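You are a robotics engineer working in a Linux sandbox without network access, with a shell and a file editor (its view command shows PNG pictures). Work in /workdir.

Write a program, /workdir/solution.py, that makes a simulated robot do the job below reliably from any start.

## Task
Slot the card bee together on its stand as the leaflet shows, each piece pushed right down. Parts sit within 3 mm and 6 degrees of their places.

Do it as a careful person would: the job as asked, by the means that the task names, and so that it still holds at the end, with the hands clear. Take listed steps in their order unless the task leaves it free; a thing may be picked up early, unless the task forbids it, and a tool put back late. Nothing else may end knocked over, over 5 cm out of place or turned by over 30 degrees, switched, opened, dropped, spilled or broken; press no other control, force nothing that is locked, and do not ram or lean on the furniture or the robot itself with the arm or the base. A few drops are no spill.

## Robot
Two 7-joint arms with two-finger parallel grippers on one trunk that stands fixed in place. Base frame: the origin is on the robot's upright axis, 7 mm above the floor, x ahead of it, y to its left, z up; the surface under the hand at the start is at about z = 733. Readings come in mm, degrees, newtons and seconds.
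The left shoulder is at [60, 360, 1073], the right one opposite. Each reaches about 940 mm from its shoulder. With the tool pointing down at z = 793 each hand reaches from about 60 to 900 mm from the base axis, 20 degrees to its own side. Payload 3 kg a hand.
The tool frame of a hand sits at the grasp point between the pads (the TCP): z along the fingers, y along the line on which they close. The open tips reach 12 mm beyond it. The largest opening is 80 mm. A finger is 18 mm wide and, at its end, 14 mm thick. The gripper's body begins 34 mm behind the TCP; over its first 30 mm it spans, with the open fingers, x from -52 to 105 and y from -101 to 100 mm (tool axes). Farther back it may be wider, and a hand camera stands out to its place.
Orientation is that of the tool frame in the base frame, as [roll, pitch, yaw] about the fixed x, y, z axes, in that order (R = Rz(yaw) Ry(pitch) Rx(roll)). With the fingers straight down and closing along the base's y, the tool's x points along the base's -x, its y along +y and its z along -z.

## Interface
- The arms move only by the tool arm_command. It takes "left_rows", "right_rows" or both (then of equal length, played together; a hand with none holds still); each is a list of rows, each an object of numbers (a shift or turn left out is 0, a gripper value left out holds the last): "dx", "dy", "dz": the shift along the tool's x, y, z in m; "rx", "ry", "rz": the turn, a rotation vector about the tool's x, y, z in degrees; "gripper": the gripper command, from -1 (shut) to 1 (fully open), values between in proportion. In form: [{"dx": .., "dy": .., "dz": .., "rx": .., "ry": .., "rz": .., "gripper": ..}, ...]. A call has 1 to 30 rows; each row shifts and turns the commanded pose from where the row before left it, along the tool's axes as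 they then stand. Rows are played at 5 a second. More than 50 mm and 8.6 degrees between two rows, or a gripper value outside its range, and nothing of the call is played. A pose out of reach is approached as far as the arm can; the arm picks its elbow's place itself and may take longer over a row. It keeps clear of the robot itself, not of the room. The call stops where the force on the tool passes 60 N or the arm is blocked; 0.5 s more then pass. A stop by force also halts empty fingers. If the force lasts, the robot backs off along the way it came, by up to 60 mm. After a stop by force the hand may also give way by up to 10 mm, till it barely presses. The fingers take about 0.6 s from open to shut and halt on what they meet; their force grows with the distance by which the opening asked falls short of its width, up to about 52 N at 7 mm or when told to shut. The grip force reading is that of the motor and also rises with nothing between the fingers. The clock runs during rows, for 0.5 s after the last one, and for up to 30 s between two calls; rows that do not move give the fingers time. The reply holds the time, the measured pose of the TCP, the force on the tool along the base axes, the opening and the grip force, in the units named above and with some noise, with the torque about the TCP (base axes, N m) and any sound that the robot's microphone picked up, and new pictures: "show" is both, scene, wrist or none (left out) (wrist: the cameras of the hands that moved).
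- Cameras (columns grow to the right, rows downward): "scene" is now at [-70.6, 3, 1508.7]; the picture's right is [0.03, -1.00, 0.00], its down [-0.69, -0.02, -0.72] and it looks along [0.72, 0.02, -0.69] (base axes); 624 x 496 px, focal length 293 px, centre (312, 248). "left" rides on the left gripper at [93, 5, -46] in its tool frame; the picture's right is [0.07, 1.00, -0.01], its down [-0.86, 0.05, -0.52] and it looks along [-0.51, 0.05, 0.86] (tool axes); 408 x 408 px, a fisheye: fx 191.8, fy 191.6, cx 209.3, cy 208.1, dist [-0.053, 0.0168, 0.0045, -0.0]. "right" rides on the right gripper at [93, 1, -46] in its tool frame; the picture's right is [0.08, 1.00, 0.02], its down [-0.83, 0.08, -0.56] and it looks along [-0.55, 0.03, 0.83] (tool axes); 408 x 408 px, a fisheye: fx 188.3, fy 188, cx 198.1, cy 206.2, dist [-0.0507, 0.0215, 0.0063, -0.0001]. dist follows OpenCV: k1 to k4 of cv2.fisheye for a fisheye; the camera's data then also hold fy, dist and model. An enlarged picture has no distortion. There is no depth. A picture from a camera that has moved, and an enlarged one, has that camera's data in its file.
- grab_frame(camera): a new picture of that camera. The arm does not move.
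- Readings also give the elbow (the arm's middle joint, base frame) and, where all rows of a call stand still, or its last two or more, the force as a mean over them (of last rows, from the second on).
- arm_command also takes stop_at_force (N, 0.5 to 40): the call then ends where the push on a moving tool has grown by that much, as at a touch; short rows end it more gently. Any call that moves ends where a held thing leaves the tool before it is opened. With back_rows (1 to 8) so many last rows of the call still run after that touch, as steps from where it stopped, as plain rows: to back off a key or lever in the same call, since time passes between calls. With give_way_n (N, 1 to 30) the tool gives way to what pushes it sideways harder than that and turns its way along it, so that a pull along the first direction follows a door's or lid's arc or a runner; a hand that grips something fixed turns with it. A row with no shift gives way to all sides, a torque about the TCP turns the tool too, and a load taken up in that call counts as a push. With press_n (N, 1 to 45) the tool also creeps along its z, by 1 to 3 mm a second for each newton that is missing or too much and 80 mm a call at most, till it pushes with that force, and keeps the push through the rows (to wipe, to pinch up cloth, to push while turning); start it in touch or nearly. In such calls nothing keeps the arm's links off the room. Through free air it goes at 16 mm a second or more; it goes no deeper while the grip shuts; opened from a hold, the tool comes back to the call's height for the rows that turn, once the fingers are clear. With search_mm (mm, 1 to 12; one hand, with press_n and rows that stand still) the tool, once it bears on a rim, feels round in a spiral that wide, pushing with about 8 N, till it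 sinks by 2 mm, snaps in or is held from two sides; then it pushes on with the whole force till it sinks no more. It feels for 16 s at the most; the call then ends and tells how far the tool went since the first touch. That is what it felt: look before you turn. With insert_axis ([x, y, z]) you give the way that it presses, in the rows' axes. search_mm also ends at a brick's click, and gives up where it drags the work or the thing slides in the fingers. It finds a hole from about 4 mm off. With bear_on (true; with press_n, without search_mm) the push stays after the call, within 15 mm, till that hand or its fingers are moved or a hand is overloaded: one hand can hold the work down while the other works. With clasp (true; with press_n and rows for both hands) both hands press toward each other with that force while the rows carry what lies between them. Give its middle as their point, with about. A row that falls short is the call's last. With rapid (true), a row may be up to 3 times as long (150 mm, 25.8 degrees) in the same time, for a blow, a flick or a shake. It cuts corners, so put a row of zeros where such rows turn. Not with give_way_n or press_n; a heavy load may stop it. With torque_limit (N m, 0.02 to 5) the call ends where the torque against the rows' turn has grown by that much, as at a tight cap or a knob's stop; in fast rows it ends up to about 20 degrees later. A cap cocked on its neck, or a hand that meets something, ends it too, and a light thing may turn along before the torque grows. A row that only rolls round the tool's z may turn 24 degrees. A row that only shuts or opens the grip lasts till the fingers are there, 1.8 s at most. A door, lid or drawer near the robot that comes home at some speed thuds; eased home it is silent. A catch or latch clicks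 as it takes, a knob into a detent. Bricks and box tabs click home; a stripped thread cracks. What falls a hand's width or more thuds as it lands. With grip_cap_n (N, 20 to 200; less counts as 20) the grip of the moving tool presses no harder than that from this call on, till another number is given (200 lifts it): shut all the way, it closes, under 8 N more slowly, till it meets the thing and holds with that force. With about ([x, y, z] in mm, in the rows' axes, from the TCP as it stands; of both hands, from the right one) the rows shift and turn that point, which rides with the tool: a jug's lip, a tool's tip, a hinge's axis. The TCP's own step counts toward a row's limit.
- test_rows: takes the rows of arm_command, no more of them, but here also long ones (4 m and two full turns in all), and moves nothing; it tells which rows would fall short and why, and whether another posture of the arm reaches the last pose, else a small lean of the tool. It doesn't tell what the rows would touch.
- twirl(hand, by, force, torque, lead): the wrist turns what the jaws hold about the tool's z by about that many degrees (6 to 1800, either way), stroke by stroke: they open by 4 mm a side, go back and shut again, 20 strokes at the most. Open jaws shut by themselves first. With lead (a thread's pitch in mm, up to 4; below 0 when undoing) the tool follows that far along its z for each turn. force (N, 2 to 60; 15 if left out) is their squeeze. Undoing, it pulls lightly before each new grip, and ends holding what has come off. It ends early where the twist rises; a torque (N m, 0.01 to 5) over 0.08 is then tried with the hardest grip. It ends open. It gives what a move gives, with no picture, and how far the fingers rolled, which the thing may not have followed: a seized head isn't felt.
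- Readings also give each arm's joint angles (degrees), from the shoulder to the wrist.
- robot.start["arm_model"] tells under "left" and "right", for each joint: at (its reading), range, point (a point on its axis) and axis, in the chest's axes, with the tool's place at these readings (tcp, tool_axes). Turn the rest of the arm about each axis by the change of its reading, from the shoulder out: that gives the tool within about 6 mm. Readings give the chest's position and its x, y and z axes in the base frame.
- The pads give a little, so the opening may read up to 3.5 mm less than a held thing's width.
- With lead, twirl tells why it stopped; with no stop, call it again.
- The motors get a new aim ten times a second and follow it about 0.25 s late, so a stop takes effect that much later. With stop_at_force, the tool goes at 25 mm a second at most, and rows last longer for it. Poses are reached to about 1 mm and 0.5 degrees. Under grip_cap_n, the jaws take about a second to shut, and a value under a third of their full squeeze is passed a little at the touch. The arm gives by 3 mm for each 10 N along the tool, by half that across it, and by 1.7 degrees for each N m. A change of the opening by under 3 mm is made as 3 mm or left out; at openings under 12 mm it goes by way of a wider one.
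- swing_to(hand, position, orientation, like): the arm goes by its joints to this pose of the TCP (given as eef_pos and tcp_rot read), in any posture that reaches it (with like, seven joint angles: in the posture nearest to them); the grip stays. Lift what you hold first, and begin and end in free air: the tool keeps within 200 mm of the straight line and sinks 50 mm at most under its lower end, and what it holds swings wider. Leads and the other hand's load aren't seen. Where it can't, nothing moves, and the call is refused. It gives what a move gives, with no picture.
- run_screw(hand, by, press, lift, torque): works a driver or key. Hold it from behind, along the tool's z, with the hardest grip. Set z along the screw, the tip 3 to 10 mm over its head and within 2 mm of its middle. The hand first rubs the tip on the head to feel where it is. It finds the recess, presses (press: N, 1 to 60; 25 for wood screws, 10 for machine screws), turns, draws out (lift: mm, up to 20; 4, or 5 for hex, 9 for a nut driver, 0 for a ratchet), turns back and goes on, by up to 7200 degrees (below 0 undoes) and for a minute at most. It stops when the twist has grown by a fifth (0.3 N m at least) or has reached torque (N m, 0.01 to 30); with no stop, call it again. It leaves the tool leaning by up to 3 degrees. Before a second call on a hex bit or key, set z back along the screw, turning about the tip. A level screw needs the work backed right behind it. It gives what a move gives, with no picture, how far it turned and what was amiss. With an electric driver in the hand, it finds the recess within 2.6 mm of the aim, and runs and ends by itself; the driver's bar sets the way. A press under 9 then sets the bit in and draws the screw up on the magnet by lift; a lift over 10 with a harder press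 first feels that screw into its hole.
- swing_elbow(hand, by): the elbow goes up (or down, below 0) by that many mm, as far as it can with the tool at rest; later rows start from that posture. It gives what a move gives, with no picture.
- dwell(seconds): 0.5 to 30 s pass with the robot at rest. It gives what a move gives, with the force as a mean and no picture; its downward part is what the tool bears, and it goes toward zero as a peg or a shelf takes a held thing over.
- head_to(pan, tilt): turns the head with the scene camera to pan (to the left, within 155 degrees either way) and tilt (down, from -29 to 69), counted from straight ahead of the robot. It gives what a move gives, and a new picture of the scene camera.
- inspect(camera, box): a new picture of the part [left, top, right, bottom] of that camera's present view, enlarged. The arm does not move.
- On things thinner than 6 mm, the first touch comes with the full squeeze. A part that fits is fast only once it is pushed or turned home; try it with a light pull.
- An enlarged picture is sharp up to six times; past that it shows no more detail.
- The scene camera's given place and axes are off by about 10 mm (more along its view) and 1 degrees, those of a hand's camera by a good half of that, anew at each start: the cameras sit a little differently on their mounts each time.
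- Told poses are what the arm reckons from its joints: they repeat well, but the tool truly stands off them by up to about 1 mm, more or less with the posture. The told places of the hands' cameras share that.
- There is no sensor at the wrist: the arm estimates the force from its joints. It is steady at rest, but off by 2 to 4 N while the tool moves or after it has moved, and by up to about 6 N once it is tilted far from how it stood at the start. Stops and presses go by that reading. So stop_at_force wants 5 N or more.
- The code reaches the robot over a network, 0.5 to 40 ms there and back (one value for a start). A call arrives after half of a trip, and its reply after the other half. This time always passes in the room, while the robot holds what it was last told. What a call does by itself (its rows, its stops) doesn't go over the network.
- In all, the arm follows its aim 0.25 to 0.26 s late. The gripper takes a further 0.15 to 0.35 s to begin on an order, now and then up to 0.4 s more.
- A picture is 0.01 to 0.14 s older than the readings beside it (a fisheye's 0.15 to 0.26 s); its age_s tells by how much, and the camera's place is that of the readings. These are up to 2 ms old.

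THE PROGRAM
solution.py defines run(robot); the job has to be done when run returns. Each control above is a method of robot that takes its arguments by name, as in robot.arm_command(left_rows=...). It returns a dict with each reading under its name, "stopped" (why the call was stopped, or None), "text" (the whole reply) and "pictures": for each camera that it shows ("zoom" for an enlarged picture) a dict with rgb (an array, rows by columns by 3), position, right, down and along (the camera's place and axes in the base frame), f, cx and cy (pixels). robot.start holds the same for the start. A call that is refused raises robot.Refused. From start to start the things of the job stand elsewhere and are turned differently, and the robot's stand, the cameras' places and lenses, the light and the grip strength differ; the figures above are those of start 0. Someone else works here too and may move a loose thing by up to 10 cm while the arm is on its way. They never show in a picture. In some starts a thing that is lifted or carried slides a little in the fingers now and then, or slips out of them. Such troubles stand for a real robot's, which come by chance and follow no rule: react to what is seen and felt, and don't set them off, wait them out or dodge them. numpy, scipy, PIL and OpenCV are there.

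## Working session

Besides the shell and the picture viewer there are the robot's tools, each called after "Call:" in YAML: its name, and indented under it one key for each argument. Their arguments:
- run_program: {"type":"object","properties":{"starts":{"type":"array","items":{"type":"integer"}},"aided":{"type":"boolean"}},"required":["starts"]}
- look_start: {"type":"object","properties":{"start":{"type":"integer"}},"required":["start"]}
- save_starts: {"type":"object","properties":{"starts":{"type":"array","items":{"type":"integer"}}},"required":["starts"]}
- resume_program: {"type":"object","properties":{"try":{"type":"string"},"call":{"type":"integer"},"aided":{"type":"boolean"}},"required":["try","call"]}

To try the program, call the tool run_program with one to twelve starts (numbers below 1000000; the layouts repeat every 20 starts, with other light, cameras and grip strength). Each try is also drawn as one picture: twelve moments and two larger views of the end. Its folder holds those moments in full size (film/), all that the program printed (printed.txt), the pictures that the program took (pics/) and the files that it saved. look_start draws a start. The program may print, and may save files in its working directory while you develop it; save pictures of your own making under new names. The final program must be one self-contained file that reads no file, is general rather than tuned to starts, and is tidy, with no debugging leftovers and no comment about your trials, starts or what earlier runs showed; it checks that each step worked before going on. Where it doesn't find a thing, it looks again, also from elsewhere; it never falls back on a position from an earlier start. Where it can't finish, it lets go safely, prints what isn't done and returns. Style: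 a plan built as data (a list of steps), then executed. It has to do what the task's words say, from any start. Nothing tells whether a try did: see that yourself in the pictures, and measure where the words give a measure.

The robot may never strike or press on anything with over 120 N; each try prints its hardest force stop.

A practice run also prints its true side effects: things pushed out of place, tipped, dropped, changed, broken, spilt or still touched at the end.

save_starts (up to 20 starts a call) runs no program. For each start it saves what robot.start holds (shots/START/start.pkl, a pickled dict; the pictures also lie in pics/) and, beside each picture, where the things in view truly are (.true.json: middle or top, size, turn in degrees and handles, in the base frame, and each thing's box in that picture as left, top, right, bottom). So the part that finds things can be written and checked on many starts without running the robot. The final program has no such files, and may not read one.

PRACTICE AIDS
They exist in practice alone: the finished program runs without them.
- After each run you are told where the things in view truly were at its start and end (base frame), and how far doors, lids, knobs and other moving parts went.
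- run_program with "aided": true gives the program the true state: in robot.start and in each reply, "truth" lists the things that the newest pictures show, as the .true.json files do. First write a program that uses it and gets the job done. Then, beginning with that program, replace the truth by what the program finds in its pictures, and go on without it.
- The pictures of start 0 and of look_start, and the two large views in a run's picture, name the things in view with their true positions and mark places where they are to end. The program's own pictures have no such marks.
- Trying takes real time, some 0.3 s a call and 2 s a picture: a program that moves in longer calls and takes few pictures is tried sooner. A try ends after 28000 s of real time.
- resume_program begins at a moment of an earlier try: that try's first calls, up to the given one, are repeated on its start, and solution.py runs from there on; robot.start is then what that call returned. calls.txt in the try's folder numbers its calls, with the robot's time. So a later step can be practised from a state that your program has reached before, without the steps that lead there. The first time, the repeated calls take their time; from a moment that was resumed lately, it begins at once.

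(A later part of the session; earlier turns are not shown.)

```bash
cd /workdir && cat src/b_vision.py
```

```text
# ---------------------------------------------------------------------------- what is where

class Frame:
    """A pose that rides on another frame, or stands in the base frame."""

    def __init__(self, parent=None, local=None):
        self.parent = parent
        self.local = np.eye(4) if local is None else local

    @property
    def pose(self):
        return self.local if self.parent is None else self.parent.pose @ self.local

    @property
    def place(self):
        return self.pose[:3, 3]

    def put(self, pose, parent):
        self.parent = parent
        self.local = pose if parent is None else np.linalg.inv(parent.pose) @ pose

    def rides_on(self, frame):
        return self is frame or (self.parent is not None and self.parent.rides_on(frame))


class Size:
    """The factor by which things are larger than their shapes."""

    value = 1.0


class Part(Frame):
    """A thing in the room."""

    def __init__(self, shape, size=Size, parent=None, local=None):
        super().__init__(parent, local)
        self.shape, self.size = shape, size

    def outside(self, points):
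        return moved(self.pose, np.multiply(points, self.size.value))

    def inside(self, points):
        return moved(np.linalg.inv(self.pose), points) / self.size.value

    def distance(self, points):
        return self.shape.distance(self.inside(points)) * self.size.value

    def hit(self, eye, points):
        return self.shape.hit(self.inside(eye), self.inside(points))

    @property
    def middle(self):
        return self.outside(self.shape.middle)

    @property
    def skin(self):
        return self.outside(self.shape.skin)

    @property
    def upper_normal(self):
        """The normal of a card's upper face."""
        normal = self.pose[:3, 1]
        return normal if normal[2] >= 0 else -normal


# ---------------------------------------------------------------------------- pictures

# Each colour as logarithms, measured against the table: red to green, green to blue, brightness;
# then how widely each of the three varies.
PALETTE = {
    TABLE: ((0.00, 0.00, -0.10), (0.019, 0.032, 0.30)),
    WOOD: ((0.30, 0.33, -0.40), (0.07, 0.15, 0.40)),
    GREEN: ((-0.52, 0.50, -0.50), (0.17, 0.16, 0.45)),
    YELLOW: ((0.32, 1.40, -0.42), (0.07, 0.45, 0.38)),
    BLACK: ((0.14, 0.00, -1.52), (0.07, 0.10, 0.30)),
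    RED: ((1.05, 0.22, -1.30), (0.22, 0.30, 0.40)),
    WHITE: ((0.08, -0.045, 0.00), (0.04, 0.05, 0.28)),
    RIM: ((0.14, 0.02, -0.60), (0.06, 0.08, 0.55)),
}


def sample(image, pixels):
    """The image's values at these places (last axis: column, row); zero outside it."""
    flat = np.float32(pixels).reshape(-1, 2)
    padded = np.resize(flat, (len(flat) // 1024 + 1, 1024, 2))
    values = cv2.remap(image, padded, None, cv2.INTER_LINEAR)
    return values.reshape((-1,) + image.shape[2:])[:len(flat)].reshape(pixels.shape[:-1] + image.shape[2:])


def pixels_of(lens, local):
    """Where points, given in a camera's axes, show in its picture."""
    if lens.get("model") == "fisheye":
        angle = np.arctan2(norm(local[..., :2]), local[..., 2])
        flat = unit(local[..., :2]) * (angle * np.polyval([*lens["dist"][::-1], 1], angle ** 2))[..., None]
    else:
        flat = local[..., :2] / np.maximum(local[..., 2:], 1.0)
    return flat * (lens["f"], lens.get("fy", lens["f"])) + (lens["cx"], lens["cy"])


def camera_pose(picture):
    pose = shift(*picture["position"])
    pose[:3, :3] = Rotation.from_matrix(np.c_[picture["right"], picture["down"], picture["along"]]).as_matrix()
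    return pose


class Camera:
    """What is learnt about one camera: how it sits on its mount, and how the table looks to it."""

    def __init__(self):
        self.mount = Frame()
        self.table_tint = np.array([-0.06, 0.12, 5.0])


class View:
    """One picture, with the hands as they stood; `stance` is the error of the arm that held the camera."""

    def __init__(self, picture, camera, hands, things, table_points):
        self.lens, self.camera, self.hands, self.stance = picture, camera, hands, Frame()
        self.told = camera_pose(picture)
        self.image = cv2.GaussianBlur(np.float32(picture["rgb"]), (0, 0), 0.7) + 8
        self.extent = np.array(self.image.shape[1::-1])
        self.colours = self.classify(table_points[self.shows(table_points, things + hands)])

    @property
    def pose(self):
        return self.stance.local @ self.told @ self.camera.mount.local

    @property
    def eye(self):
        return self.pose[:3, 3]

    def pixels(self, points):
        return pixels_of(self.lens, moved(np.linalg.inv(self.pose), points))

    def frames(self, pixels):
        return ((pixels > 3) & (pixels < self.extent - 4)).all(axis=-1)

    def shows(self, points, things):
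        """Which of the points are in the picture and behind none of the things."""
        seen = self.frames(self.pixels(points))
        for thing in things:
            seen[seen] = thing.hit(self.eye, points[seen]) == 1
        return seen

    def classify(self, bare_points):
        """For each colour, a map of how likely each pixel has it; the bare table sets the balance."""
        red, green, blue = cv2.split(np.log(self.image))
        tints = cv2.merge([red - green, green - blue, green])
        bare = sample(tints, self.pixels(bare_points))
        bare = bare[(np.abs(bare - self.camera.table_tint) < (0.15, 0.25, 0.7)).all(axis=1)]
        if len(bare) > 15:
            crowding = (np.abs(bare[:, None, :2] - bare[::len(bare) // 200 + 1, :2]) < 0.02).all(axis=2).sum(axis=1)
            self.camera.table_tint = np.median(bare[crowding >= np.median(crowding)], axis=0)
        tints -= np.float32(self.camera.table_tint)
        odds = np.array([(1 + (((tints - mean) / spread) ** 2).sum(axis=-1) / 6) ** -4.5 / spread.prod()
                         for mean, spread in np.float32(list(PALETTE.values()))])
        chances = odds / (odds[:RIM].sum(axis=0) + 1e-4)
        chances[RIM] = odds[RIM] / (odds[[RIM, WOOD, GREEN, YELLOW, RED]].sum(axis=0) + 0.2 * odds[TABLE] + 1e-4)
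        return chances

    def colour_at(self, colours, pixels):
        cells = np.clip(np.rint(pixels).astype(int), 0, self.extent - 1)
        return self.colours[colours, cells[..., 1], cells[..., 0]]


# ---------------------------------------------------------------------------- fitting outlines

# Edge points of a part in one view: the pixels by which each moves across its edge per mm of each
# base axis, and the offsets and strengths of the picture's edges nearby.
Matches = namedtuple("Matches", "part view points gains offsets strengths")


def match_edges(part, view, things, reach):
    """Looks for the picture's edges within `reach` mm of the part's visible edges."""
    edges, axes = part.shape.edges, part.pose[:3, :3]
    points, normals = part.outside(edges.points), edges.normals @ axes.T
    keep = (unit(view.eye - points) * normals).sum(axis=1) > 0.2
    keep[keep] = view.shows(points[keep] + 0.3 * normals[keep], things)
    points, normals, colours = points[keep], normals[keep], edges.colours[keep]
    inward = edges.inward[keep] @ axes.T
    pixels = view.pixels(points)
    slopes = (view.pixels(points[:, None] + 0.01 * np.eye(3)) - pixels[:, None]) / 0.01
    along = unit(np.einsum("nij,ni->nj", slopes, np.cross(normals, inward)))
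    across = along[:, ::-1] * (1, -1)
    across *= -np.sign(np.einsum("nij,ni,nj->n", slopes, inward, across))[:, None]
    gains = np.einsum("nij,nj->ni", slopes, across)

    half = int(np.clip(reach * norm(gains).max(initial=0), 5, 70)) + 3
    steps = np.arange(-half, half + 1.0)
    lines = pixels[:, None] + steps[:, None] * across[:, None]
    profile = sum(sample(view.image, lines + side * along[:, None]) for side in (-1.5, 0, 1.5)) / 3
    contrast = norm(profile[:, 2:] - profile[:, :-2]) * view.frames(lines[:, 1:-1])
    before, peak, after = contrast[:, :-2], contrast[:, 1:-1], contrast[:, 2:]
    strengths = ((peak > before) & (peak >= after)) * peak ** 2 / (peak ** 2 + (3 + 0.05 * norm(profile[:, 2:-2])) ** 2)
    offsets = steps[2:-2] + np.clip((after - before) / (2 * (2 * peak - before - after) + 1e-9), -0.5, 0.5)
    own = view.colour_at(colours[:, None], lines)
    strengths *= 0.15 + 0.85 * own[:, :-4] * (1 - 0.5 * own[:, 4:])
    best = np.argsort(-strengths, axis=1)[:, :5]
    return Matches(part, view, points, gains,
                   np.take_along_axis(offsets, best, 1), np.take_along_axis(strengths, best, 1))


def leverage(found, frame):
    """How far the matched points move across their edges for each shift and turn of the frame."""
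    if isinstance(frame, Size):
        return (found.gains * (found.points - found.part.place)).sum(1, keepdims=True) * (found.part.size is frame)
    sign, pose = float(found.part.rides_on(frame)), frame.pose
    if frame is found.view.camera.mount:
        sign, pose = -1.0, found.view.pose
    elif frame is found.view.stance:
        sign = -1.0
    arms = np.radians(np.cross(found.points - pose[:3, 3], found.gains))
    return sign * np.hstack([found.gains @ pose[:3, :3], arms @ pose[:3, :3]])


def best_change(levers, offsets, strengths, done, starts):
    """The change, in units of its spread, that lays most model edges on picture edges."""
    levers, offsets, strengths = np.float32(levers), np.float32(offsets), np.float32(strengths)

    def weigh(changes, blur):
        misses = offsets - (np.float32(changes) @ levers.T)[..., None]
        weights = strengths * np.exp(-np.minimum(0.5 * (misses / blur) ** 2, 20))
        total = weights.sum(axis=-1) + 0.1
        merit = 0.3 * np.log(total).sum(axis=-1) - 0.5 * ((changes + done) ** 2).sum(axis=-1)
        return merit, 1 - 0.1 / total, (weights * misses).sum(axis=-1) / total

    changes = starts
    widest = max(1.5, np.abs(offsets).max(initial=0) / 4)
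    for blur, keep in ((8.0, 24), (4.0, 20), (2.5, 14), (1.5, 8), (0.8, 4)):
        if blur > widest:
            continue
        changes = changes[np.argsort(-weigh(changes, blur)[0])[:keep]]
        for _ in range(4):
            _, trust, pull = weigh(changes, blur)
            stiffness = 0.3 / blur ** 2 * (levers.T * trust[:, None]) @ levers + np.eye(len(done))
            force = 0.3 / blur ** 2 * pull @ levers - changes - done
            changes = changes + np.linalg.solve(stiffness, force[..., None])[..., 0]
    return changes[np.argmax(weigh(changes, 0.8)[0])]


def fit(sights, free, things, reach, tries=200):
    """Moves the free frames, each within its spreads, till the parts' edges lie on those of the views."""
    free = {frame: np.atleast_1d(spread).astype(float) for frame, spread in free.items()}
    spreads = np.concatenate(list(free.values()))
    used = spreads > 0
    done = np.zeros(used.sum())
    for starts, span in ((tries, reach), (1, 1.0)):
        found = [match_edges(part, view, things + view.hands, span) for part, view in sights]
        levers = np.vstack([np.hstack([leverage(one, frame) for frame in free]) for one in found]) * spreads
        guesses = np.random.default_rng(0).normal(size=(starts, len(done))) * np.linspace(0, 1.2, starts)[:, None]
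        change = np.zeros(len(spreads))
        change[used] = best_change(levers[:, used], np.vstack([one.offsets for one in found]),
                                   np.vstack([one.strengths for one in found]), done, guesses)
        done += change[used]
        for frame, step in zip(free, np.split(change * spreads, np.cumsum([len(s) for s in free.values()]))):
            if isinstance(frame, Size):
                frame.value *= 1 + step[0]
            else:
                frame.local = frame.local @ poses_from(step)


def agreement(part, views, things):
    """The share of the part's visible edges that the views bear out."""
    found = [match_edges(part, view, things + view.hands, 0) for view in views]
    borne = np.concatenate([((np.abs(one.offsets) < np.maximum(1.3, 0.4 * norm(one.gains))[:, None])
                             * np.minimum(one.strengths / 0.3, 1)).max(axis=1) for one in found])
    return borne.sum() / (len(borne) + 5)


def colour_share(part, views, things):
    """The share of the part's visible faces that has the right colour in the views."""
    faces = part.shape.faces
    points, normals = part.outside(faces.points), faces.normals @ part.pose[:3, :3].T
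    right, total = 3.75, 5.0
    for view in views:
        weights = (unit(view.eye - points) * normals).sum(axis=1) - 0.25
        seen = weights > 0
        seen[seen] = view.shows(points[seen] + 0.3 * normals[seen], things + view.hands)
        right += weights[seen] @ (view.colour_at(faces.colours[seen], view.pixels(points[seen])) > 0.2)
        total += weights[seen].sum()
    return right / total


# ---------------------------------------------------------------------------- searching by colour

class Evidence:
    """What a view says for and against a new thing of each colour, given the things already known."""

    CELL = 3

    def __init__(self, view, things):
        self.view = view
        lens, size = view.lens, view.extent // self.CELL
        chances = np.array([cv2.resize(chance, size, interpolation=cv2.INTER_AREA) for chance in view.colours])
        self.maps = np.vstack([chances - 0.35, -chances])
        columns, rows = np.meshgrid(*((np.arange(count) + 0.5) * self.CELL - 0.5 for count in size))
        rays = unit(np.dstack([columns - lens["cx"], rows - lens["cy"], np.full(rows.shape, lens["f"])]))
        ends = moved(view.pose, 3000 * rays.reshape(-1, 3))
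        self.depth = np.full(rows.shape, 3000.0)
        for thing in things + view.hands:
            depth = 3000 * thing.hit(view.eye, ends).reshape(rows.shape)
            self.depth, covered = np.minimum(self.depth, depth), depth < 3000
            for colour in np.unique(thing.shape.faces.colours):
                self.maps[colour][covered] = np.minimum(self.maps[colour][covered], 0)
                self.maps[NOT + colour][covered] = 0

    def read(self, colours, points):
        """What speaks for these colours at points given in the camera's axes, and which of the points show."""
        pixels = pixels_of(self.view.lens, points)
        inside = self.view.frames(pixels)
        columns, rows = np.moveaxis(np.int32(pixels * inside[..., None] / self.CELL), -1, 0)
        seen = inside & (norm(points) < self.depth[rows, columns] + 3)
        return self.maps[colours, rows, columns] * seen, seen

    def score(self, faces, poses):
        """For each pose, how much of the faces shows in the right colour, less what shows in a wrong one."""
        local = np.float32(np.linalg.inv(self.view.pose) @ poses)
        axes = local[:, :3, :3].transpose(0, 2, 1)
        points = np.float32(faces.points) @ axes + local[:, None, :3, 3]
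        facing = np.maximum(-(np.float32(faces.normals) @ axes * unit(points)).sum(axis=-1), 0)
        return (self.read(faces.colours, points)[0] * facing).mean(axis=1)


def traces_of(part, evidence, grid):
    """For each point of a grid, how well the views agree on a patch of the part's colours there."""
    colours = np.unique(part.shape.faces.colours)[:, None, None, None]
    votes, seen = zip(*(one.read(colours, moved(np.linalg.inv(one.view.pose), grid)) for one in evidence))
    agreed = np.maximum(np.max(votes, axis=1).sum(axis=0) / (np.sum(seen, axis=0) + 1), 0) ** 2
    return gaussian_filter(agreed, (1.5, 1.5, 0.7)) - gaussian_filter(agreed, (6, 6, 0.7))


def search(part, evidence, guesses, spread, count=3):
    """The poses near the guesses, best first and apart from each other, that suit the colours best."""
    random = np.random.default_rng(0)
    faces = joined([part.shape.faces, part.shape.halo()])
    order = random.permutation(len(faces.points))
    faces = Marks(*(column[order] for column in faces))
    faces = faces._replace(points=faces.points * part.size.value)
    centre = shift(*part.shape.middle * part.size.value)
    corners = np.c_[faces.points[:12], np.ones(12)].T

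    def ranked(poses, points, keep):
        some = Marks(*(column[:points] for column in faces))
        return poses[np.argsort(-sum(one.score(some, poses) for one in evidence))[:keep]]

    def apart(poses, gap, keep):
        chosen = []
        while len(poses) and len(chosen) < keep:
            chosen.append(poses[0])
            poses = poses[np.linalg.norm((poses - poses[0]) @ corners, axis=1).mean(axis=1) > gap]
        return np.array(chosen)

    poses = apart(ranked(guesses, 80, 400), 10, 6 * count)
    for share in (1.0, 0.7, 0.5, 0.35, 0.25, 0.15):
        steps = poses_from(random.normal(size=(60, 6)) * np.multiply(spread, share) * (np.arange(60) > 0)[:, None])
        poses = (poses[:, None] @ centre @ steps @ np.linalg.inv(centre)).reshape(-1, 4, 4)
        poses = apart(ranked(poses, 300, len(poses)), 6, max(count, round(6 * count * share)))
    return poses[:count]
```

```bash
cd /workdir && cat src/c_robot.py
```

```text
# ---------------------------------------------------------------------------- the arms

REACH = 778.0


def pointing_down(place, heading):
    """The tool pose with the fingers straight down and the hand's camera towards `heading`."""
    return shift(*place) @ turn("z", heading) @ turn("x", 180)


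def pressing(spot, heading, lean):
    """The tool pose in which the finger tips rest on the spot by one edge, slanting towards `heading`."""
    return pointing_down(spot, heading) @ turn("y", lean) @ shift(x=FINGER.high[0] * np.sign(lean), z=-TIP)


def hand_heading(pose):
    return heading_of(pose[:3, 0] + np.cross(UP, pose[:3, 1]))


def hand_tilt(pose):
    return angle_between(pose[:3, 2], -UP)


def wrist_of(pose):
    return moved(pose, (0, 0, -210))


def hand_parts(pose, opening):
    fingers = [Part(FINGER, local=pose @ turn("z", side) @ shift(y=opening / 2)) for side in (0, 180)]
    return fingers + [Part(PALM, local=pose)]


class Arm:
    """One arm. Every move starts from the measured pose, so errors do not add up."""

    def __init__(self, robot, name):
        self.robot, self.name = robot, name
        self.side = 1 if name == "left" else -1
        self.shoulder = np.array([60.0, 360.0 * self.side, 1073.0])
        self.tool, self.swaying = Frame(), False
        self.read(robot.start)
        self.lens = robot.start["pictures"][name]
        self.camera_in_tool = np.linalg.inv(self.tool.pose) @ camera_pose(self.lens)

    def read(self, reply):
        self.tool.local = shift(*reply[self.name + "_eef_pos"]) @ turn("xyz", reply[self.name + "_tcp_rot"])
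        self.opening = reply[self.name + "_grip_width"]
        self.force = np.array(reply[self.name + "_ft_force"])
        self.elbow = np.array(reply[self.name + "_elbow"])

    @property
    def parts(self):
        """The two fingers, the palm and the links, as they stand now."""
        ends = self.shoulder, wrist_of(self.tool.pose)
        return hand_parts(self.tool.pose, self.opening) + [
            Part(LINK, local=shift(*self.elbow) @ turn_onto(UP, end - self.elbow)) for end in ends]

    def play(self, rows, **options):
        """Plays the rows; False if they were stopped."""
        for first in range(0, len(rows), 30):
            reply = self.robot.arm_command(**{self.name + "_rows": rows[first:first + 30]}, **options)
            self.read(reply)
            self.swaying = "dx" in rows[-1]
            if reply["stopped"]:
                return False
        return True

    def poses_between(self, start, end, pace, twist):
        """Poses on the straight way to `end`, turning the way round that the wrist allows."""
        swing = self.wrist_turn(end) - self.wrist_turn(start) + self.bearing(end) - self.bearing(start)
        if abs(swing) < 120:
            return poses_along(start, end, pace, twist)
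        halfway = shift(*(end - start)[:3, 3] / 2) @ about(start[:3, 3], turn("z", swing / 2)) @ start
        return poses_along(start, halfway, pace, twist) + poses_along(halfway, end, pace, twist)

    def rows_through(self, start, waypoints, pace, twist):
        poses = [start]
        for waypoint in waypoints:
            poses += self.poses_between(poses[-1], waypoint, pace, twist)
        steps = [step_between(*pair) / (1000, 1000, 1000, 1, 1, 1) for pair in itertools.pairwise(poses)]
        return [dict(zip(("dx", "dy", "dz", "rx", "ry", "rz"), step.tolist())) for step in steps]

    def move(self, *waypoints, pace=40.0, twist=8.0, **options):
        """Moves through the poses by `pace` mm and `twist` degrees a row; False if it was stopped."""
        return self.play(self.rows_through(self.tool.pose, waypoints, pace, twist), **options)

    def go(self, *waypoints, **options):
        """Moves where nothing should stop the arm."""
        if not self.move(*waypoints, **options):
            raise Trouble(f"the {self.name} arm was stopped on its way")
        if norm(self.tool.place - waypoints[-1][:3, 3]) > 12:
            raise Trouble(f"the {self.name} arm fell short of its aim")

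    def rise(self, height, pace):
        self.go(shift(z=height) @ self.tool.pose, pace=pace)

    def settle(self, pose, within=(0.35, 0.35, 0.8)):
        """Corrects what is left of a move."""
        for _ in range(4):
            miss = np.abs(step_between(self.tool.pose, pose))
            if (miss[:3] < within).all() and miss[3:].max() < 0.6:
                return
            self.go(pose, pace=5)

    def grip(self, opening, **options):
        if not opening or abs(opening - self.opening) > 1:
            self.play([{"gripper": opening / 40 - 1}], **options)

    def raise_elbow(self):
        """Brings the elbow back over the arm if it has sunk to one side."""
        sideways = np.cross(UP, towards(self.bearing(self.tool.pose)))
        if abs(sideways @ (self.elbow - self.shoulder)) > 190:
            before = self.elbow  # DEBUG
            with contextlib.suppress(self.robot.Refused):
                self.read(self.robot.swing_elbow(hand=self.name, by=200))
            DEBUG('elbow', self.name, before, self.elbow)

    def bearing(self, pose):
        return heading_of(pose[:3, 3] - self.shoulder)

    def wrist_turn(self, pose):
        """How far the wrist is turned from the middle of its range with the tool at this pose."""
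        return wrapped(hand_heading(pose) - self.bearing(pose) - (180 - 45 * self.side))

    def distance_to(self, place):
        return norm((place - self.shoulder)[..., :2])

    def reaches(self, pose):
        return 270 < self.distance_to(wrist_of(pose)) < REACH + 15 and abs(self.wrist_turn(pose)) < 150

    def could_follow(self, waypoints):
        rows = self.rows_through(self.tool.pose, waypoints, 2000, 90)
        return "short" not in self.robot.test_rows(**{self.name + "_rows": rows})["text"]
```

```bash
cd /workdir && cat src/d_scene.py
```

```text
# ---------------------------------------------------------------------------- keeping track of the work

ON_TABLE = np.array([1, 1, 0, 0, 0, 0.5])
IN_PLANE = np.array([1, 0, 1, 0, 1.5, 0])
ANYHOW = np.array([1, 1, 1, 2.5, 2.5, 2.5])
PLAY = np.array([0.4, 0.4, 0.4, 1.0, 1.0, 2.0])
ARM_ERROR = np.array([0.7, 0.7, 0.7, 0, 0, 0])
MOUNT_ERROR = np.array([4, 4, 6, 0.4, 0.4, 0.4])
SEEN, SURE = 0.5, 0.7


def table_poses(xs, ys, headings):
    x, y, heading = np.array(list(itertools.product(xs, ys, headings)), float).T
    return poses_from(np.c_[x, y, np.zeros((len(x), 3)), heading])


def scatter(pose, ranges, count):
    """Poses spread evenly round a pose, by up to so much along and about its axes."""
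    return pose @ poses_from(np.random.default_rng(1).uniform(-1, 1, (count, 6)) * ranges)


class Workshop:
    """The robot's cameras and its picture of where everything is."""

    def __init__(self, robot):
        self.robot = robot
        self.arm, self.helper = self.arms = Arm(robot, "left"), Arm(robot, "right")
        self.cameras = {owner: Camera() for owner in (*self.arms, None)}
        self.scene_lens = robot.start["pictures"]["scene"]
        self.size = Size()
        self.table = Frame(local=shift(z=738))
        self.slab = Part(SLAB, parent=self.table)
        self.rack, self.stand = (Part(shape, self.size, self.table) for shape in (RACK, STAND))
        self.pieces = [Part(shape, self.size, self.rack) for shape, *_ in STOCK]
        self.things, self.searched = [], []
        self.swerves = itertools.cycle((0, 25, -25, 12, -12))

    def with_things(self, parts):
        return self.things + [part for part in parts if part not in self.things]

    def others(self, part):
        return [thing for thing in self.things if not thing.rides_on(part)]

    def riders(self, part):
        return [thing for thing in self.things if thing.rides_on(part)]

    @property
    def held(self):
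        return next((piece for piece in self.pieces if piece.parent is self.arm.tool), None)

    # -- looking

    def look(self, arm, target, radius):
        """An enlarged picture of what lies within `radius` of the target; without an arm, from the head."""
        if arm and arm.swaying:
            arm.play([{}])
        lens = arm.lens if arm else self.scene_lens
        pose = (arm.tool.pose @ arm.camera_in_tool if arm else camera_pose(lens)) @ self.cameras[arm].mount.local
        local = moved(np.linalg.inv(pose), target)
        extent = np.array(lens["rgb"].shape[1::-1])
        half = extent * np.clip(lens["f"] * np.arctan(radius / norm(local)) / extent[1], 1 / 12, 0.3)
        centre = np.clip(pixels_of(lens, local), half, extent - half)
        box = np.rint(np.r_[centre - half, centre + half]).astype(int).tolist()
        picture = self.robot.inspect(camera=arm.name if arm else "scene", box=box)["pictures"]["zoom"]
        hands = [part for one in self.arms for part in one.parts if one is not arm or part.shape is FINGER]
        spots = (self.table.pose @ table_poses(range(250, 850, 10), range(-600, 800, 10), [0]))[:, :3, 3]
        return View(picture, self.cameras[arm], hands, self.things, spots[self.inland(spots) > 10])

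    def travel(self, arm, pose):
        """Takes a hand to a pose, over the top of everything."""
        height = max(self.table.place[2] + 225, min(arm.tool.place[2], pose[2, 3]))
        arm.go(*(shift(z=height - end[2, 3]) @ end for end in (arm.tool.pose, pose) if end[2, 3] < height - 3), pose)

    def park(self, arm):
        pose = pointing_down((440, 540 * arm.side, 1000), 180)
        if np.abs(step_between(arm.tool.pose, pose)).max() > 10:
            self.travel(arm, pose)
            arm.raise_elbow()

    def park_both(self):
        self.park(self.helper)
        self.park(self.arm)

    def lookout(self, arm, target, heading, distance, slope=1.4, lean=0):
        """The tool pose from which the hand's camera looks down on the target from `heading`."""
        eye = target + distance * unit(towards(heading) + slope * UP)
        return pointing_down(eye, heading) @ turn("y", lean) @ shift(*-arm.camera_in_tool[:3, 3])

    def look_from(self, arm, target, heading, distance, radius):
        self.travel(arm, self.lookout(arm, target, heading, distance))
        return self.look(arm, target, radius)

    def look_round(self, target, radius):
        """Views of a place from the head, and from two sides by the nearer hand."""
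        arm = self.helper if self.held else min(self.arms, key=lambda arm: arm.distance_to(target))
        headings = [heading for heading in range(60, 301, 10) if arm.reaches(self.lookout(arm, target, heading, 320))]
        views, middle = [self.look(None, target, radius)], 180 + next(self.swerves)
        for wish in (middle + 40 * arm.side, middle - 40 * arm.side)[:len(headings)]:
            views.append(self.look_from(arm, target, min(headings, key=lambda one: abs(one - wish)), 320, radius))
        self.park(arm)
        return views

    # -- fitting

    def fit(self, parts, views, free, reach, tries=200):
        fit(list(itertools.product(parts, views)), free, self.with_things(parts), reach, tries)

    def belief(self, part, views):
        """From 0 to 1: how well the views bear out the part's edges and colours, and if a loose piece can rest so."""
        things = self.with_things([part])
        belief = agreement(part, views, things) * min(1.0, colour_share(part, views, things) / 0.75)
        if part in self.pieces and part.parent is self.table:
            gap = self.clearance(part.skin, [np.eye(4)], self.others(part) + [self.slab])[0]
            belief *= np.interp(gap, (-7, -2.5, 4, 10), (0.3, 1, 1, 0.7))
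        return belief

    def try_poses(self, part, views, poses, spread, tries=400):
        """Fits the part from each pose and keeps the best result; returns the belief in it."""
        results = []
        for pose in poses:
            part.put(pose, part.parent)
            self.fit([part], views, {part: np.multiply(spread, 0.6)}, 1.5 * max(spread[:3]), tries)
            results.append((self.belief(part, views), part.local))
        belief, part.local = max(results, key=lambda result: result[0])
        return belief

    def find(self, part, views, guesses, spread, count=3):
        """Puts the part at the pose near the guesses that the views bear out best; returns the belief in it."""
        evidence = [Evidence(view, self.others(part)) for view in views]
        return self.try_poses(part, views, search(part, evidence, guesses, spread, count), spread)

    def find_turn(self, piece, views, spread):
        """Tries a disc every way round in its plane, since only its slots and its flat tell."""
        angles = range(0, 360, 15) if piece.shape in (LARGE_DISC, YELLOW_DISC, SMALL_DISC) else (0, -12, 12)
        self.try_poses(piece, views, [piece.pose @ turn("y", angle) for angle in angles], spread + (0, 0, 0, 0, 5, 0), 40)
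        return self.try_poses(piece, views, [piece.pose], spread)

    # -- the first survey

    def sight_pads(self, arm):
        """Learns how a hand's camera sits from its pictures of the finger pads."""
        sights = []
        for opening, aims in ((12, [0]), (80, [-45, 45])):
            arm.grip(opening)
            arm.play([{}])
            pads = [Part(PAD, local=finger.pose) for finger in arm.parts[:2]]
            for aim in aims:
                view = self.look(arm, moved(arm.tool.pose, (4, aim, 0)), 27)
                view.hands = pads
                sights += [(pad, view) for pad in pads]
        for share in (1.0, 0.3):
            fit(sights, {self.cameras[arm].mount: share * MOUNT_ERROR}, [], 12 * share, 3000)
        return sights

    def spot_rack_and_stand(self):
        """Finds both roughly, in one wide picture of the table."""
        view = self.look(None, moved(self.table.pose, (620, -40, 0)), 480)
        for part, headings in ((self.rack, range(-140, -39, 10)), (self.stand, range(-170, 0, 20))):
            guesses = self.table.pose @ table_poses(range(420, 880, 15), range(-520, 520, 15), headings)
            part.put(search(part, [Evidence(view, self.things)], guesses, 10 * ON_TABLE, 1)[0], self.table)
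            if colour_share(part, [view], self.things) < 0.4:
                raise Trouble(f"the {part.shape.name} was not found")
            self.things.append(part)
        if self.stand.pose[1, 0] > 0:  # the stand is the same from both ends; the tail goes right, as in the leaflet
            self.stand.local = self.stand.local @ turn("z", 180)
        return view

    def measure_stand(self, views):
        """Fits the stand, and with it the table's height and the size of the kit."""
        guesses = scatter(self.stand.pose, (50, 40, 16, 0, 0, 15), 20000)
        evidence = [Evidence(view, []) for view in views]
        pose = search(self.stand, evidence, guesses, (4, 4, 4, 0, 0, 3), 1)[0]
        self.table.local = shift(z=pose[2, 3])
        self.stand.put(pose, self.table)
        for share in (1.0, 0.3):
            self.fit([self.stand], views, {self.stand: 3 * share * ON_TABLE, self.table: (0, 0, 4 * share, 0, 0, 0),
                                           self.size: 0.05 * share, **{view.stance: 2 * ARM_ERROR for view in views}},
                     12 * share, 2000)
        if self.belief(self.stand, views) < SEEN:
            raise Trouble("the stand was not found")

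    def align_scene_camera(self, wide, views, spotted):
        """Learns how the scene camera sits from the rack and the stand, which the hands have measured."""
        mount = self.cameras[None].mount
        error = (self.rack.place + self.stand.place) / 2 - spotted
        mount.local = mount.local @ shift(*error @ wide.pose[:3, :3])
        self.fit([self.rack, self.stand], [wide], {mount: (6, 6, 25, 0, 0, 1.2)}, 30, 3000)
        self.fit([self.rack, self.stand], views, {mount: (10, 10, 10, 0.6, 0.6, 0.6)}, 10, 300)

    def find_stock(self, views):
        """Finds each piece in or beside its holder."""
        for piece, (shape, x, y, _, across) in zip(self.pieces, STOCK):
            foot = shape.skin[shape.skin[:, 2] < shape.low[2] + 1].mean(axis=0)
            stood = self.rack.pose @ shift(*np.multiply((x, y, 8), self.size.value)) @ turn("z", 90 * across)
            guesses = scatter(stood, (18, 20, 0, 4, 0, 25), 3000) @ shift(*-foot * self.size.value)
            if self.find(piece, views, guesses, (2.5, 2.5, 0.5, 2, 1, 4), 2) > 0.3:
                self.things.append(piece)

    def find_table_edge(self, view, ends, inward, slides, turns=(0,)):
        """Slides the table's outline till the line between `ends` lies where the top first gives way."""
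        steps = np.array([[*np.multiply(inward, slide), 0, 0, angle] for slide in slides for angle in turns])
        poses, line = self.slab.pose @ poses_from(steps), np.linspace(*ends, 40)
        inner, outer = (swept(poses, line + np.multiply(inward, offset)) for offset in (3, -3))
        seen = view.shows(outer.reshape(-1, 3), self.things + view.hands).reshape(len(poses), -1)
        inner, outer = view.pixels(inner), view.pixels(outer)
        change = norm(np.log((sample(view.image, inner) + 1) / (sample(view.image, outer) + 1)))
        merit = (np.minimum(change, 0.12) * seen * (view.colour_at(TABLE, inner) > 0.2)).sum(1) / (seen.sum(1) + 4)
        plain = merit > 0.75 * merit.max()
        depth = steps[:, :3] @ inward
        self.slab.put(poses[np.argmax(merit * (depth > depth[plain].max() - 6))], self.table)

    def find_table(self, front_view, side_view):
        self.slab.local = np.eye(4)
        self.find_table_edge(front_view, ((0, -250, 0), (0, 250, 0)), (1, 0, 0), range(150, 480, 2),
                             np.arange(-15, 15, 0.25))
        self.find_table_edge(side_view, ((20, 0, 0), (600, 0, 0)), (0, -1, 0), range(-1000, -400, 2))

    def survey(self):
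        """Finds the table, the rack, the stand and the pieces, and learns how the cameras sit."""
        left, right = self.arms
        self.things, self.size.value, swerve = [], 1.0, next(self.swerves)
        self.cameras = {owner: Camera() for owner in self.cameras}
        self.slab.local = shift(390, 600)
        self.park_both()
        self.scene_lens = self.robot.head_to(pan=0, tilt=48)["pictures"]["scene"]
        wide = self.spot_rack_and_stand()
        spotted = (self.rack.place + self.stand.place) / 2
        rack_aim, stand_aim = self.rack.place + 30 * UP, self.stand.place + 15 * UP
        scene_views = [self.look(None, rack_aim, 170), self.look(None, stand_aim, 100)]
        table_views = [self.look(None, moved(self.table.pose, aim), 260) for aim in ((320, 0, 0), (560, 720, 0))]
        pad_sights = self.sight_pads(left) + self.sight_pads(right)
        rack_views = [self.look_from(left, rack_aim, 145 + swerve / 2, 350, 210)]
        self.park(left)
        rack_views.append(self.look_from(right, rack_aim, 220 + swerve / 2, 350, 210))
        stand_views = [self.look_from(right, stand_aim, heading + swerve, 310, 115) for heading in (170, 255)]

        self.measure_stand(stand_views)
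        self.find(self.rack, rack_views, scatter(self.rack.pose, (60, 60, 0, 0, 0, 60), 20000), 6 * ON_TABLE, 2)
        self.fit([self.rack], rack_views, {self.rack: 2 * ON_TABLE, self.size: 0.01,
                                           **{view.stance: 2 * ARM_ERROR for view in rack_views}}, 6, 500)
        self.align_scene_camera(wide, scene_views, spotted)
        rack_views.append(scene_views[0])
        self.find_stock(rack_views)
        stock = self.things[2:]
        hand_views = rack_views[:2] + stand_views
        for view in hand_views:
            view.stance.local = np.eye(4)
        fit(pad_sights + list(itertools.product([self.rack, self.stand], hand_views + scene_views))
            + list(itertools.product(stock, rack_views)),
            {self.rack: ON_TABLE, self.stand: ON_TABLE, self.table: (0, 0, 2, 0, 0, 0), self.size: 0.01,
             **{camera.mount: MOUNT_ERROR / 2 for camera in self.cameras.values()},
             **{view.stance: ARM_ERROR for view in hand_views}, **{piece: (1, 1, 1, 1, 0.5, 1) for piece in stock}},
            self.things, 4, 1)
        self.find_table(*table_views)
        DEBUG('survey', [round(self.belief(t, rack_views), 2) for t in self.things], views=table_views, extra=[self.slab])
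        sights = [(self.rack, view) for view in rack_views] + [(self.stand, view) for view in stand_views + scene_views[1:]]
        if min(self.belief(part, [view]) for part, view in sights) < 0.45:
            raise Trouble("the views of the rack and the stand do not agree")
        self.things = [thing for thing in self.things if thing not in stock or self.belief(thing, rack_views) > SEEN]

    # -- finding things again

    def lose(self, piece):
        piece.put(piece.pose, self.table)
        self.things.remove(piece)

    def refind(self, base):
        """Finds the rack or the stand again, and checks which pieces are still in place on it."""
        riders, radius = self.riders(base), norm(base.shape.high) + 35
        view = self.look(None, base.place + 30 * UP, radius + 110)
        self.fit(riders, [view], {base: 4 * ON_TABLE}, 12, 600)
        if self.belief(base, [view]) < SURE:
            guesses = scatter(base.pose, (140, 140, 0, 0, 0, 60), 20000)
            poses = search(base, [Evidence(view, self.others(base))], guesses, 8 * ON_TABLE, 2)
            self.try_poses(base, [view], [base.pose, *poses], 8 * ON_TABLE)
        views = self.look_round(base.place + 40 * UP, radius)
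        self.fit(riders, views, {base: 3 * ON_TABLE, **{view.stance: 2 * ARM_ERROR for view in views}}, 8, 600)
        if self.belief(base, views) < SEEN:
            raise Trouble(f"the {base.shape.name} was not found again")
        pieces = [piece for piece in riders if piece is not base]
        if pieces:
            self.fit(pieces, views, {piece: PLAY for piece in pieces}, 2, 1)
        for piece in pieces:
            if self.belief(piece, views) < SURE and self.riders(piece) == [piece]:
                self.fit([piece], views, {piece: 3 * PLAY}, 6, 400)
        DEBUG('refind', base.shape.name, base.place, [round(self.belief(t, views), 2) for t in riders], views=views)
        for piece in [piece for piece in pieces if self.belief(piece, views) < (0.4 if base is self.stand else 0.62)]:
            self.lose(piece)
        return views

    def whereabouts(self, piece, views):
        """The places within reach where a lost piece may be, the likeliest first."""
        grid = moved(self.table.pose, np.moveaxis(np.mgrid[200:900:8, -800:900:8, 3:160:8], 0, -1))
        odds = traces_of(piece, [Evidence(view, self.others(piece)) for view in views], grid)
        odds *= (self.inland(grid) > 0) & (np.minimum(*(arm.distance_to(grid) for arm in self.arms)) < REACH + 20)
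        odds *= (grid[..., 2] < self.table.place[2] + 80) | (self.off_bee(grid) < 10)
        odds /= 1 + norm((grid - piece.middle)[..., :2]) / 300
        for place in self.searched:
            odds[norm(grid - place) < 50] /= 2
        while odds.max() > 0:
            place = grid[np.unravel_index(np.argmax(odds), odds.shape)]
            DEBUG('odds', place, round(odds.max(), 3))
            yield place
            odds[norm(grid - place) < 70] = 0

    def poses_near(self, piece, place):
        """Poses that a piece may have about a place: as it was but lower, flat, on edge, or anyhow."""
        centre, span = shift(*-piece.shape.middle * self.size.value), piece.shape.radius / 2
        sunk = scatter(shift(z=-40), (10, 10, 40, 0, 0, 0), 5000) @ scatter(piece.pose, (0, 0, 0, 12, 12, 12), 5000)
        spun = scatter(shift(*place), (span, span, 10, 0, 0, 180), 10000)
        rolled = scatter(np.eye(4), (0, 0, 0, 0, 180, 0), 10000)
        anyhow = scatter(shift(*place), (span, span, 20, 150, 150, 150), 30000)
        return np.vstack([sunk, np.vstack([spun[::2] @ turn("x", 90), spun[1::2] @ turn("x", -90), spun @ rolled, anyhow]) @ centre])

    def pin_down(self, piece, views, place):
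        """Fits a piece that is somewhere about a place; returns the belief in it."""
        self.find(piece, views, self.poses_near(piece, place), 4 * ANYHOW, 5)
        return self.find_turn(piece, views, 2 * ANYHOW)

    def lay_flat(self, piece):
        """Puts the model of a piece flat on the table."""
        level = about(piece.middle, turn_onto(piece.upper_normal, UP))
        piece.put(shift(z=self.table.place[2] + CARD / 2 - piece.middle[2]) @ level @ piece.pose, self.table)

    def seek(self, piece, views):
        """Looks for a lost piece: by its colour in the views given, then closely at the likeliest places."""
        last = piece.local
        for place in itertools.islice(self.whereabouts(piece, views), 3):
            close = self.look_round(place, piece.shape.radius + 55)
            self.fit(self.things, close, {view.stance: 2 * ARM_ERROR for view in close}, 5)
            belief = self.pin_down(piece, close, place)
            DEBUG('seek', piece.shape.name, place, piece.middle, piece.upper_normal.round(2).tolist(), belief, views=close, extra=[piece])
            if belief > 0.6:
                piece.put(piece.pose, self.table if self.off_rack(piece.middle) > 0 else self.rack)
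                if piece.skin[:, 2].max() < self.table.place[2] + 7.5:
                    self.lay_flat(piece)
                self.things.append(piece)
                return
            piece.local = last
            self.searched.append(place)

    def take_stock(self):
        """Finds everything again, since a mishap may have moved any of it."""
        self.park_both()
        views = self.refind(self.stand)
        if self.held:
            return
        self.arm.grip(80)
        views += self.refind(self.rack)
        for piece in self.pieces:
            if piece.parent is self.table and piece in self.things:
                self.lose(piece)
        lost = [piece for piece in self.pieces if piece not in self.things]
        if lost:
            views += [self.look(None, moved(self.table.pose, (560, y, 0)), 340) for y in (400, -250)]
            views.append(self.look(self.arm, moved(self.table.pose, (480, 580, 0)), 400))
        for piece in lost:
            self.seek(piece, views)

    # -- room to move

    def clearance(self, points, poses, things, enough=12.0):
        """For each pose, the least distance from the things to the points when these are carried there."""
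        least, points = np.full(len(poses), float(enough)), swept(poses, points)
        for thing in things:
            local = thing.inside(points)
            near = ((local > thing.shape.low - enough) & (local < thing.shape.high + enough)).all(axis=-1)
            np.minimum.at(least, np.nonzero(near)[0], thing.shape.distance(local[near]) * thing.size.value)
        return least

    def hand_clearance(self, poses, opening, things):
        first, second, palm = hand_parts(np.eye(4), opening)
        return np.minimum(self.clearance(np.vstack([first.skin, second.skin])[::2], poses, things),
                          self.clearance(palm.skin, poses, things + [self.slab], 16) - 4)

    def is_clear(self, poses, load, things, needed):
        """At which of the tool poses the hand and the points of its load keep far enough from the things."""
        return ((self.clearance(load, poses, things) > needed)
                & (self.hand_clearance(poses, 2 * CARD, things) > np.maximum(needed - 1.5, 0)))

    def way_through(self, stops, load, things, toll, room):
        """The cheapest clear way from the first tool pose to the last by way of some others, or None.

        `load` holds points that go with the tool, `toll` prices the places that they pass, and
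        `room` tells for each distance from the start how far they have to keep from the things."""
        stops = [stops[0], *filter(self.arm.reaches, stops[1:-1]), stops[-1]]

        def is_clear(poses):
            return self.is_clear(poses, load, things, room(norm((np.array(poses) - stops[0])[:, :3, 3])))

        spots = swept(stops, load).mean(axis=1)
        turns = np.array([self.arm.wrist_turn(pose) for pose in stops])
        lines = np.linspace(spots[:, None], spots[None], 12)
        costs = 20 + norm(spots[:, None] - spots) * toll(lines).mean(axis=0) + np.abs(turns[:, None] - turns) / 4
        costs[:, ~is_clear(stops)] = 0
        passed = set()
        for _ in range(120):
            before = dijkstra(costs, indices=0, return_predecessors=True)[1]
            way = [len(stops) - 1]
            while way[0] > 0:
                way.insert(0, before[way[0]])
            if way[0] < 0:
                return None
            for first, last in itertools.pairwise(way):
                if (first, last) in passed or is_clear(self.arm.poses_between(stops[first], stops[last], 7, 4)).all():
                    passed.add((first, last))
                else:
                    costs[first, last] = 0
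                    break
            else:
                return [stops[index] for index in way]
        return None

    def off_rack(self, points):
        """How far outside the rack's board the points lie, seen from above."""
        return outward(np.abs(self.rack.inside(points)[..., :2]) - BOARD.high[:2]) * self.size.value

    def off_bee(self, points):
        """How far outside the room taken by the stand and the bee the points lie, seen from above."""
        return outward(np.abs(self.stand.inside(points)[..., :2]) - (103, 45)) * self.size.value

    def off_work(self, points):
        return np.minimum(self.off_rack(points), self.off_bee(points))

    def inland(self, points):
        """How far inside the table's front and left edges the points lie."""
        return (self.slab.inside(points)[..., :2] * (1, -1)).min(axis=-1)
```

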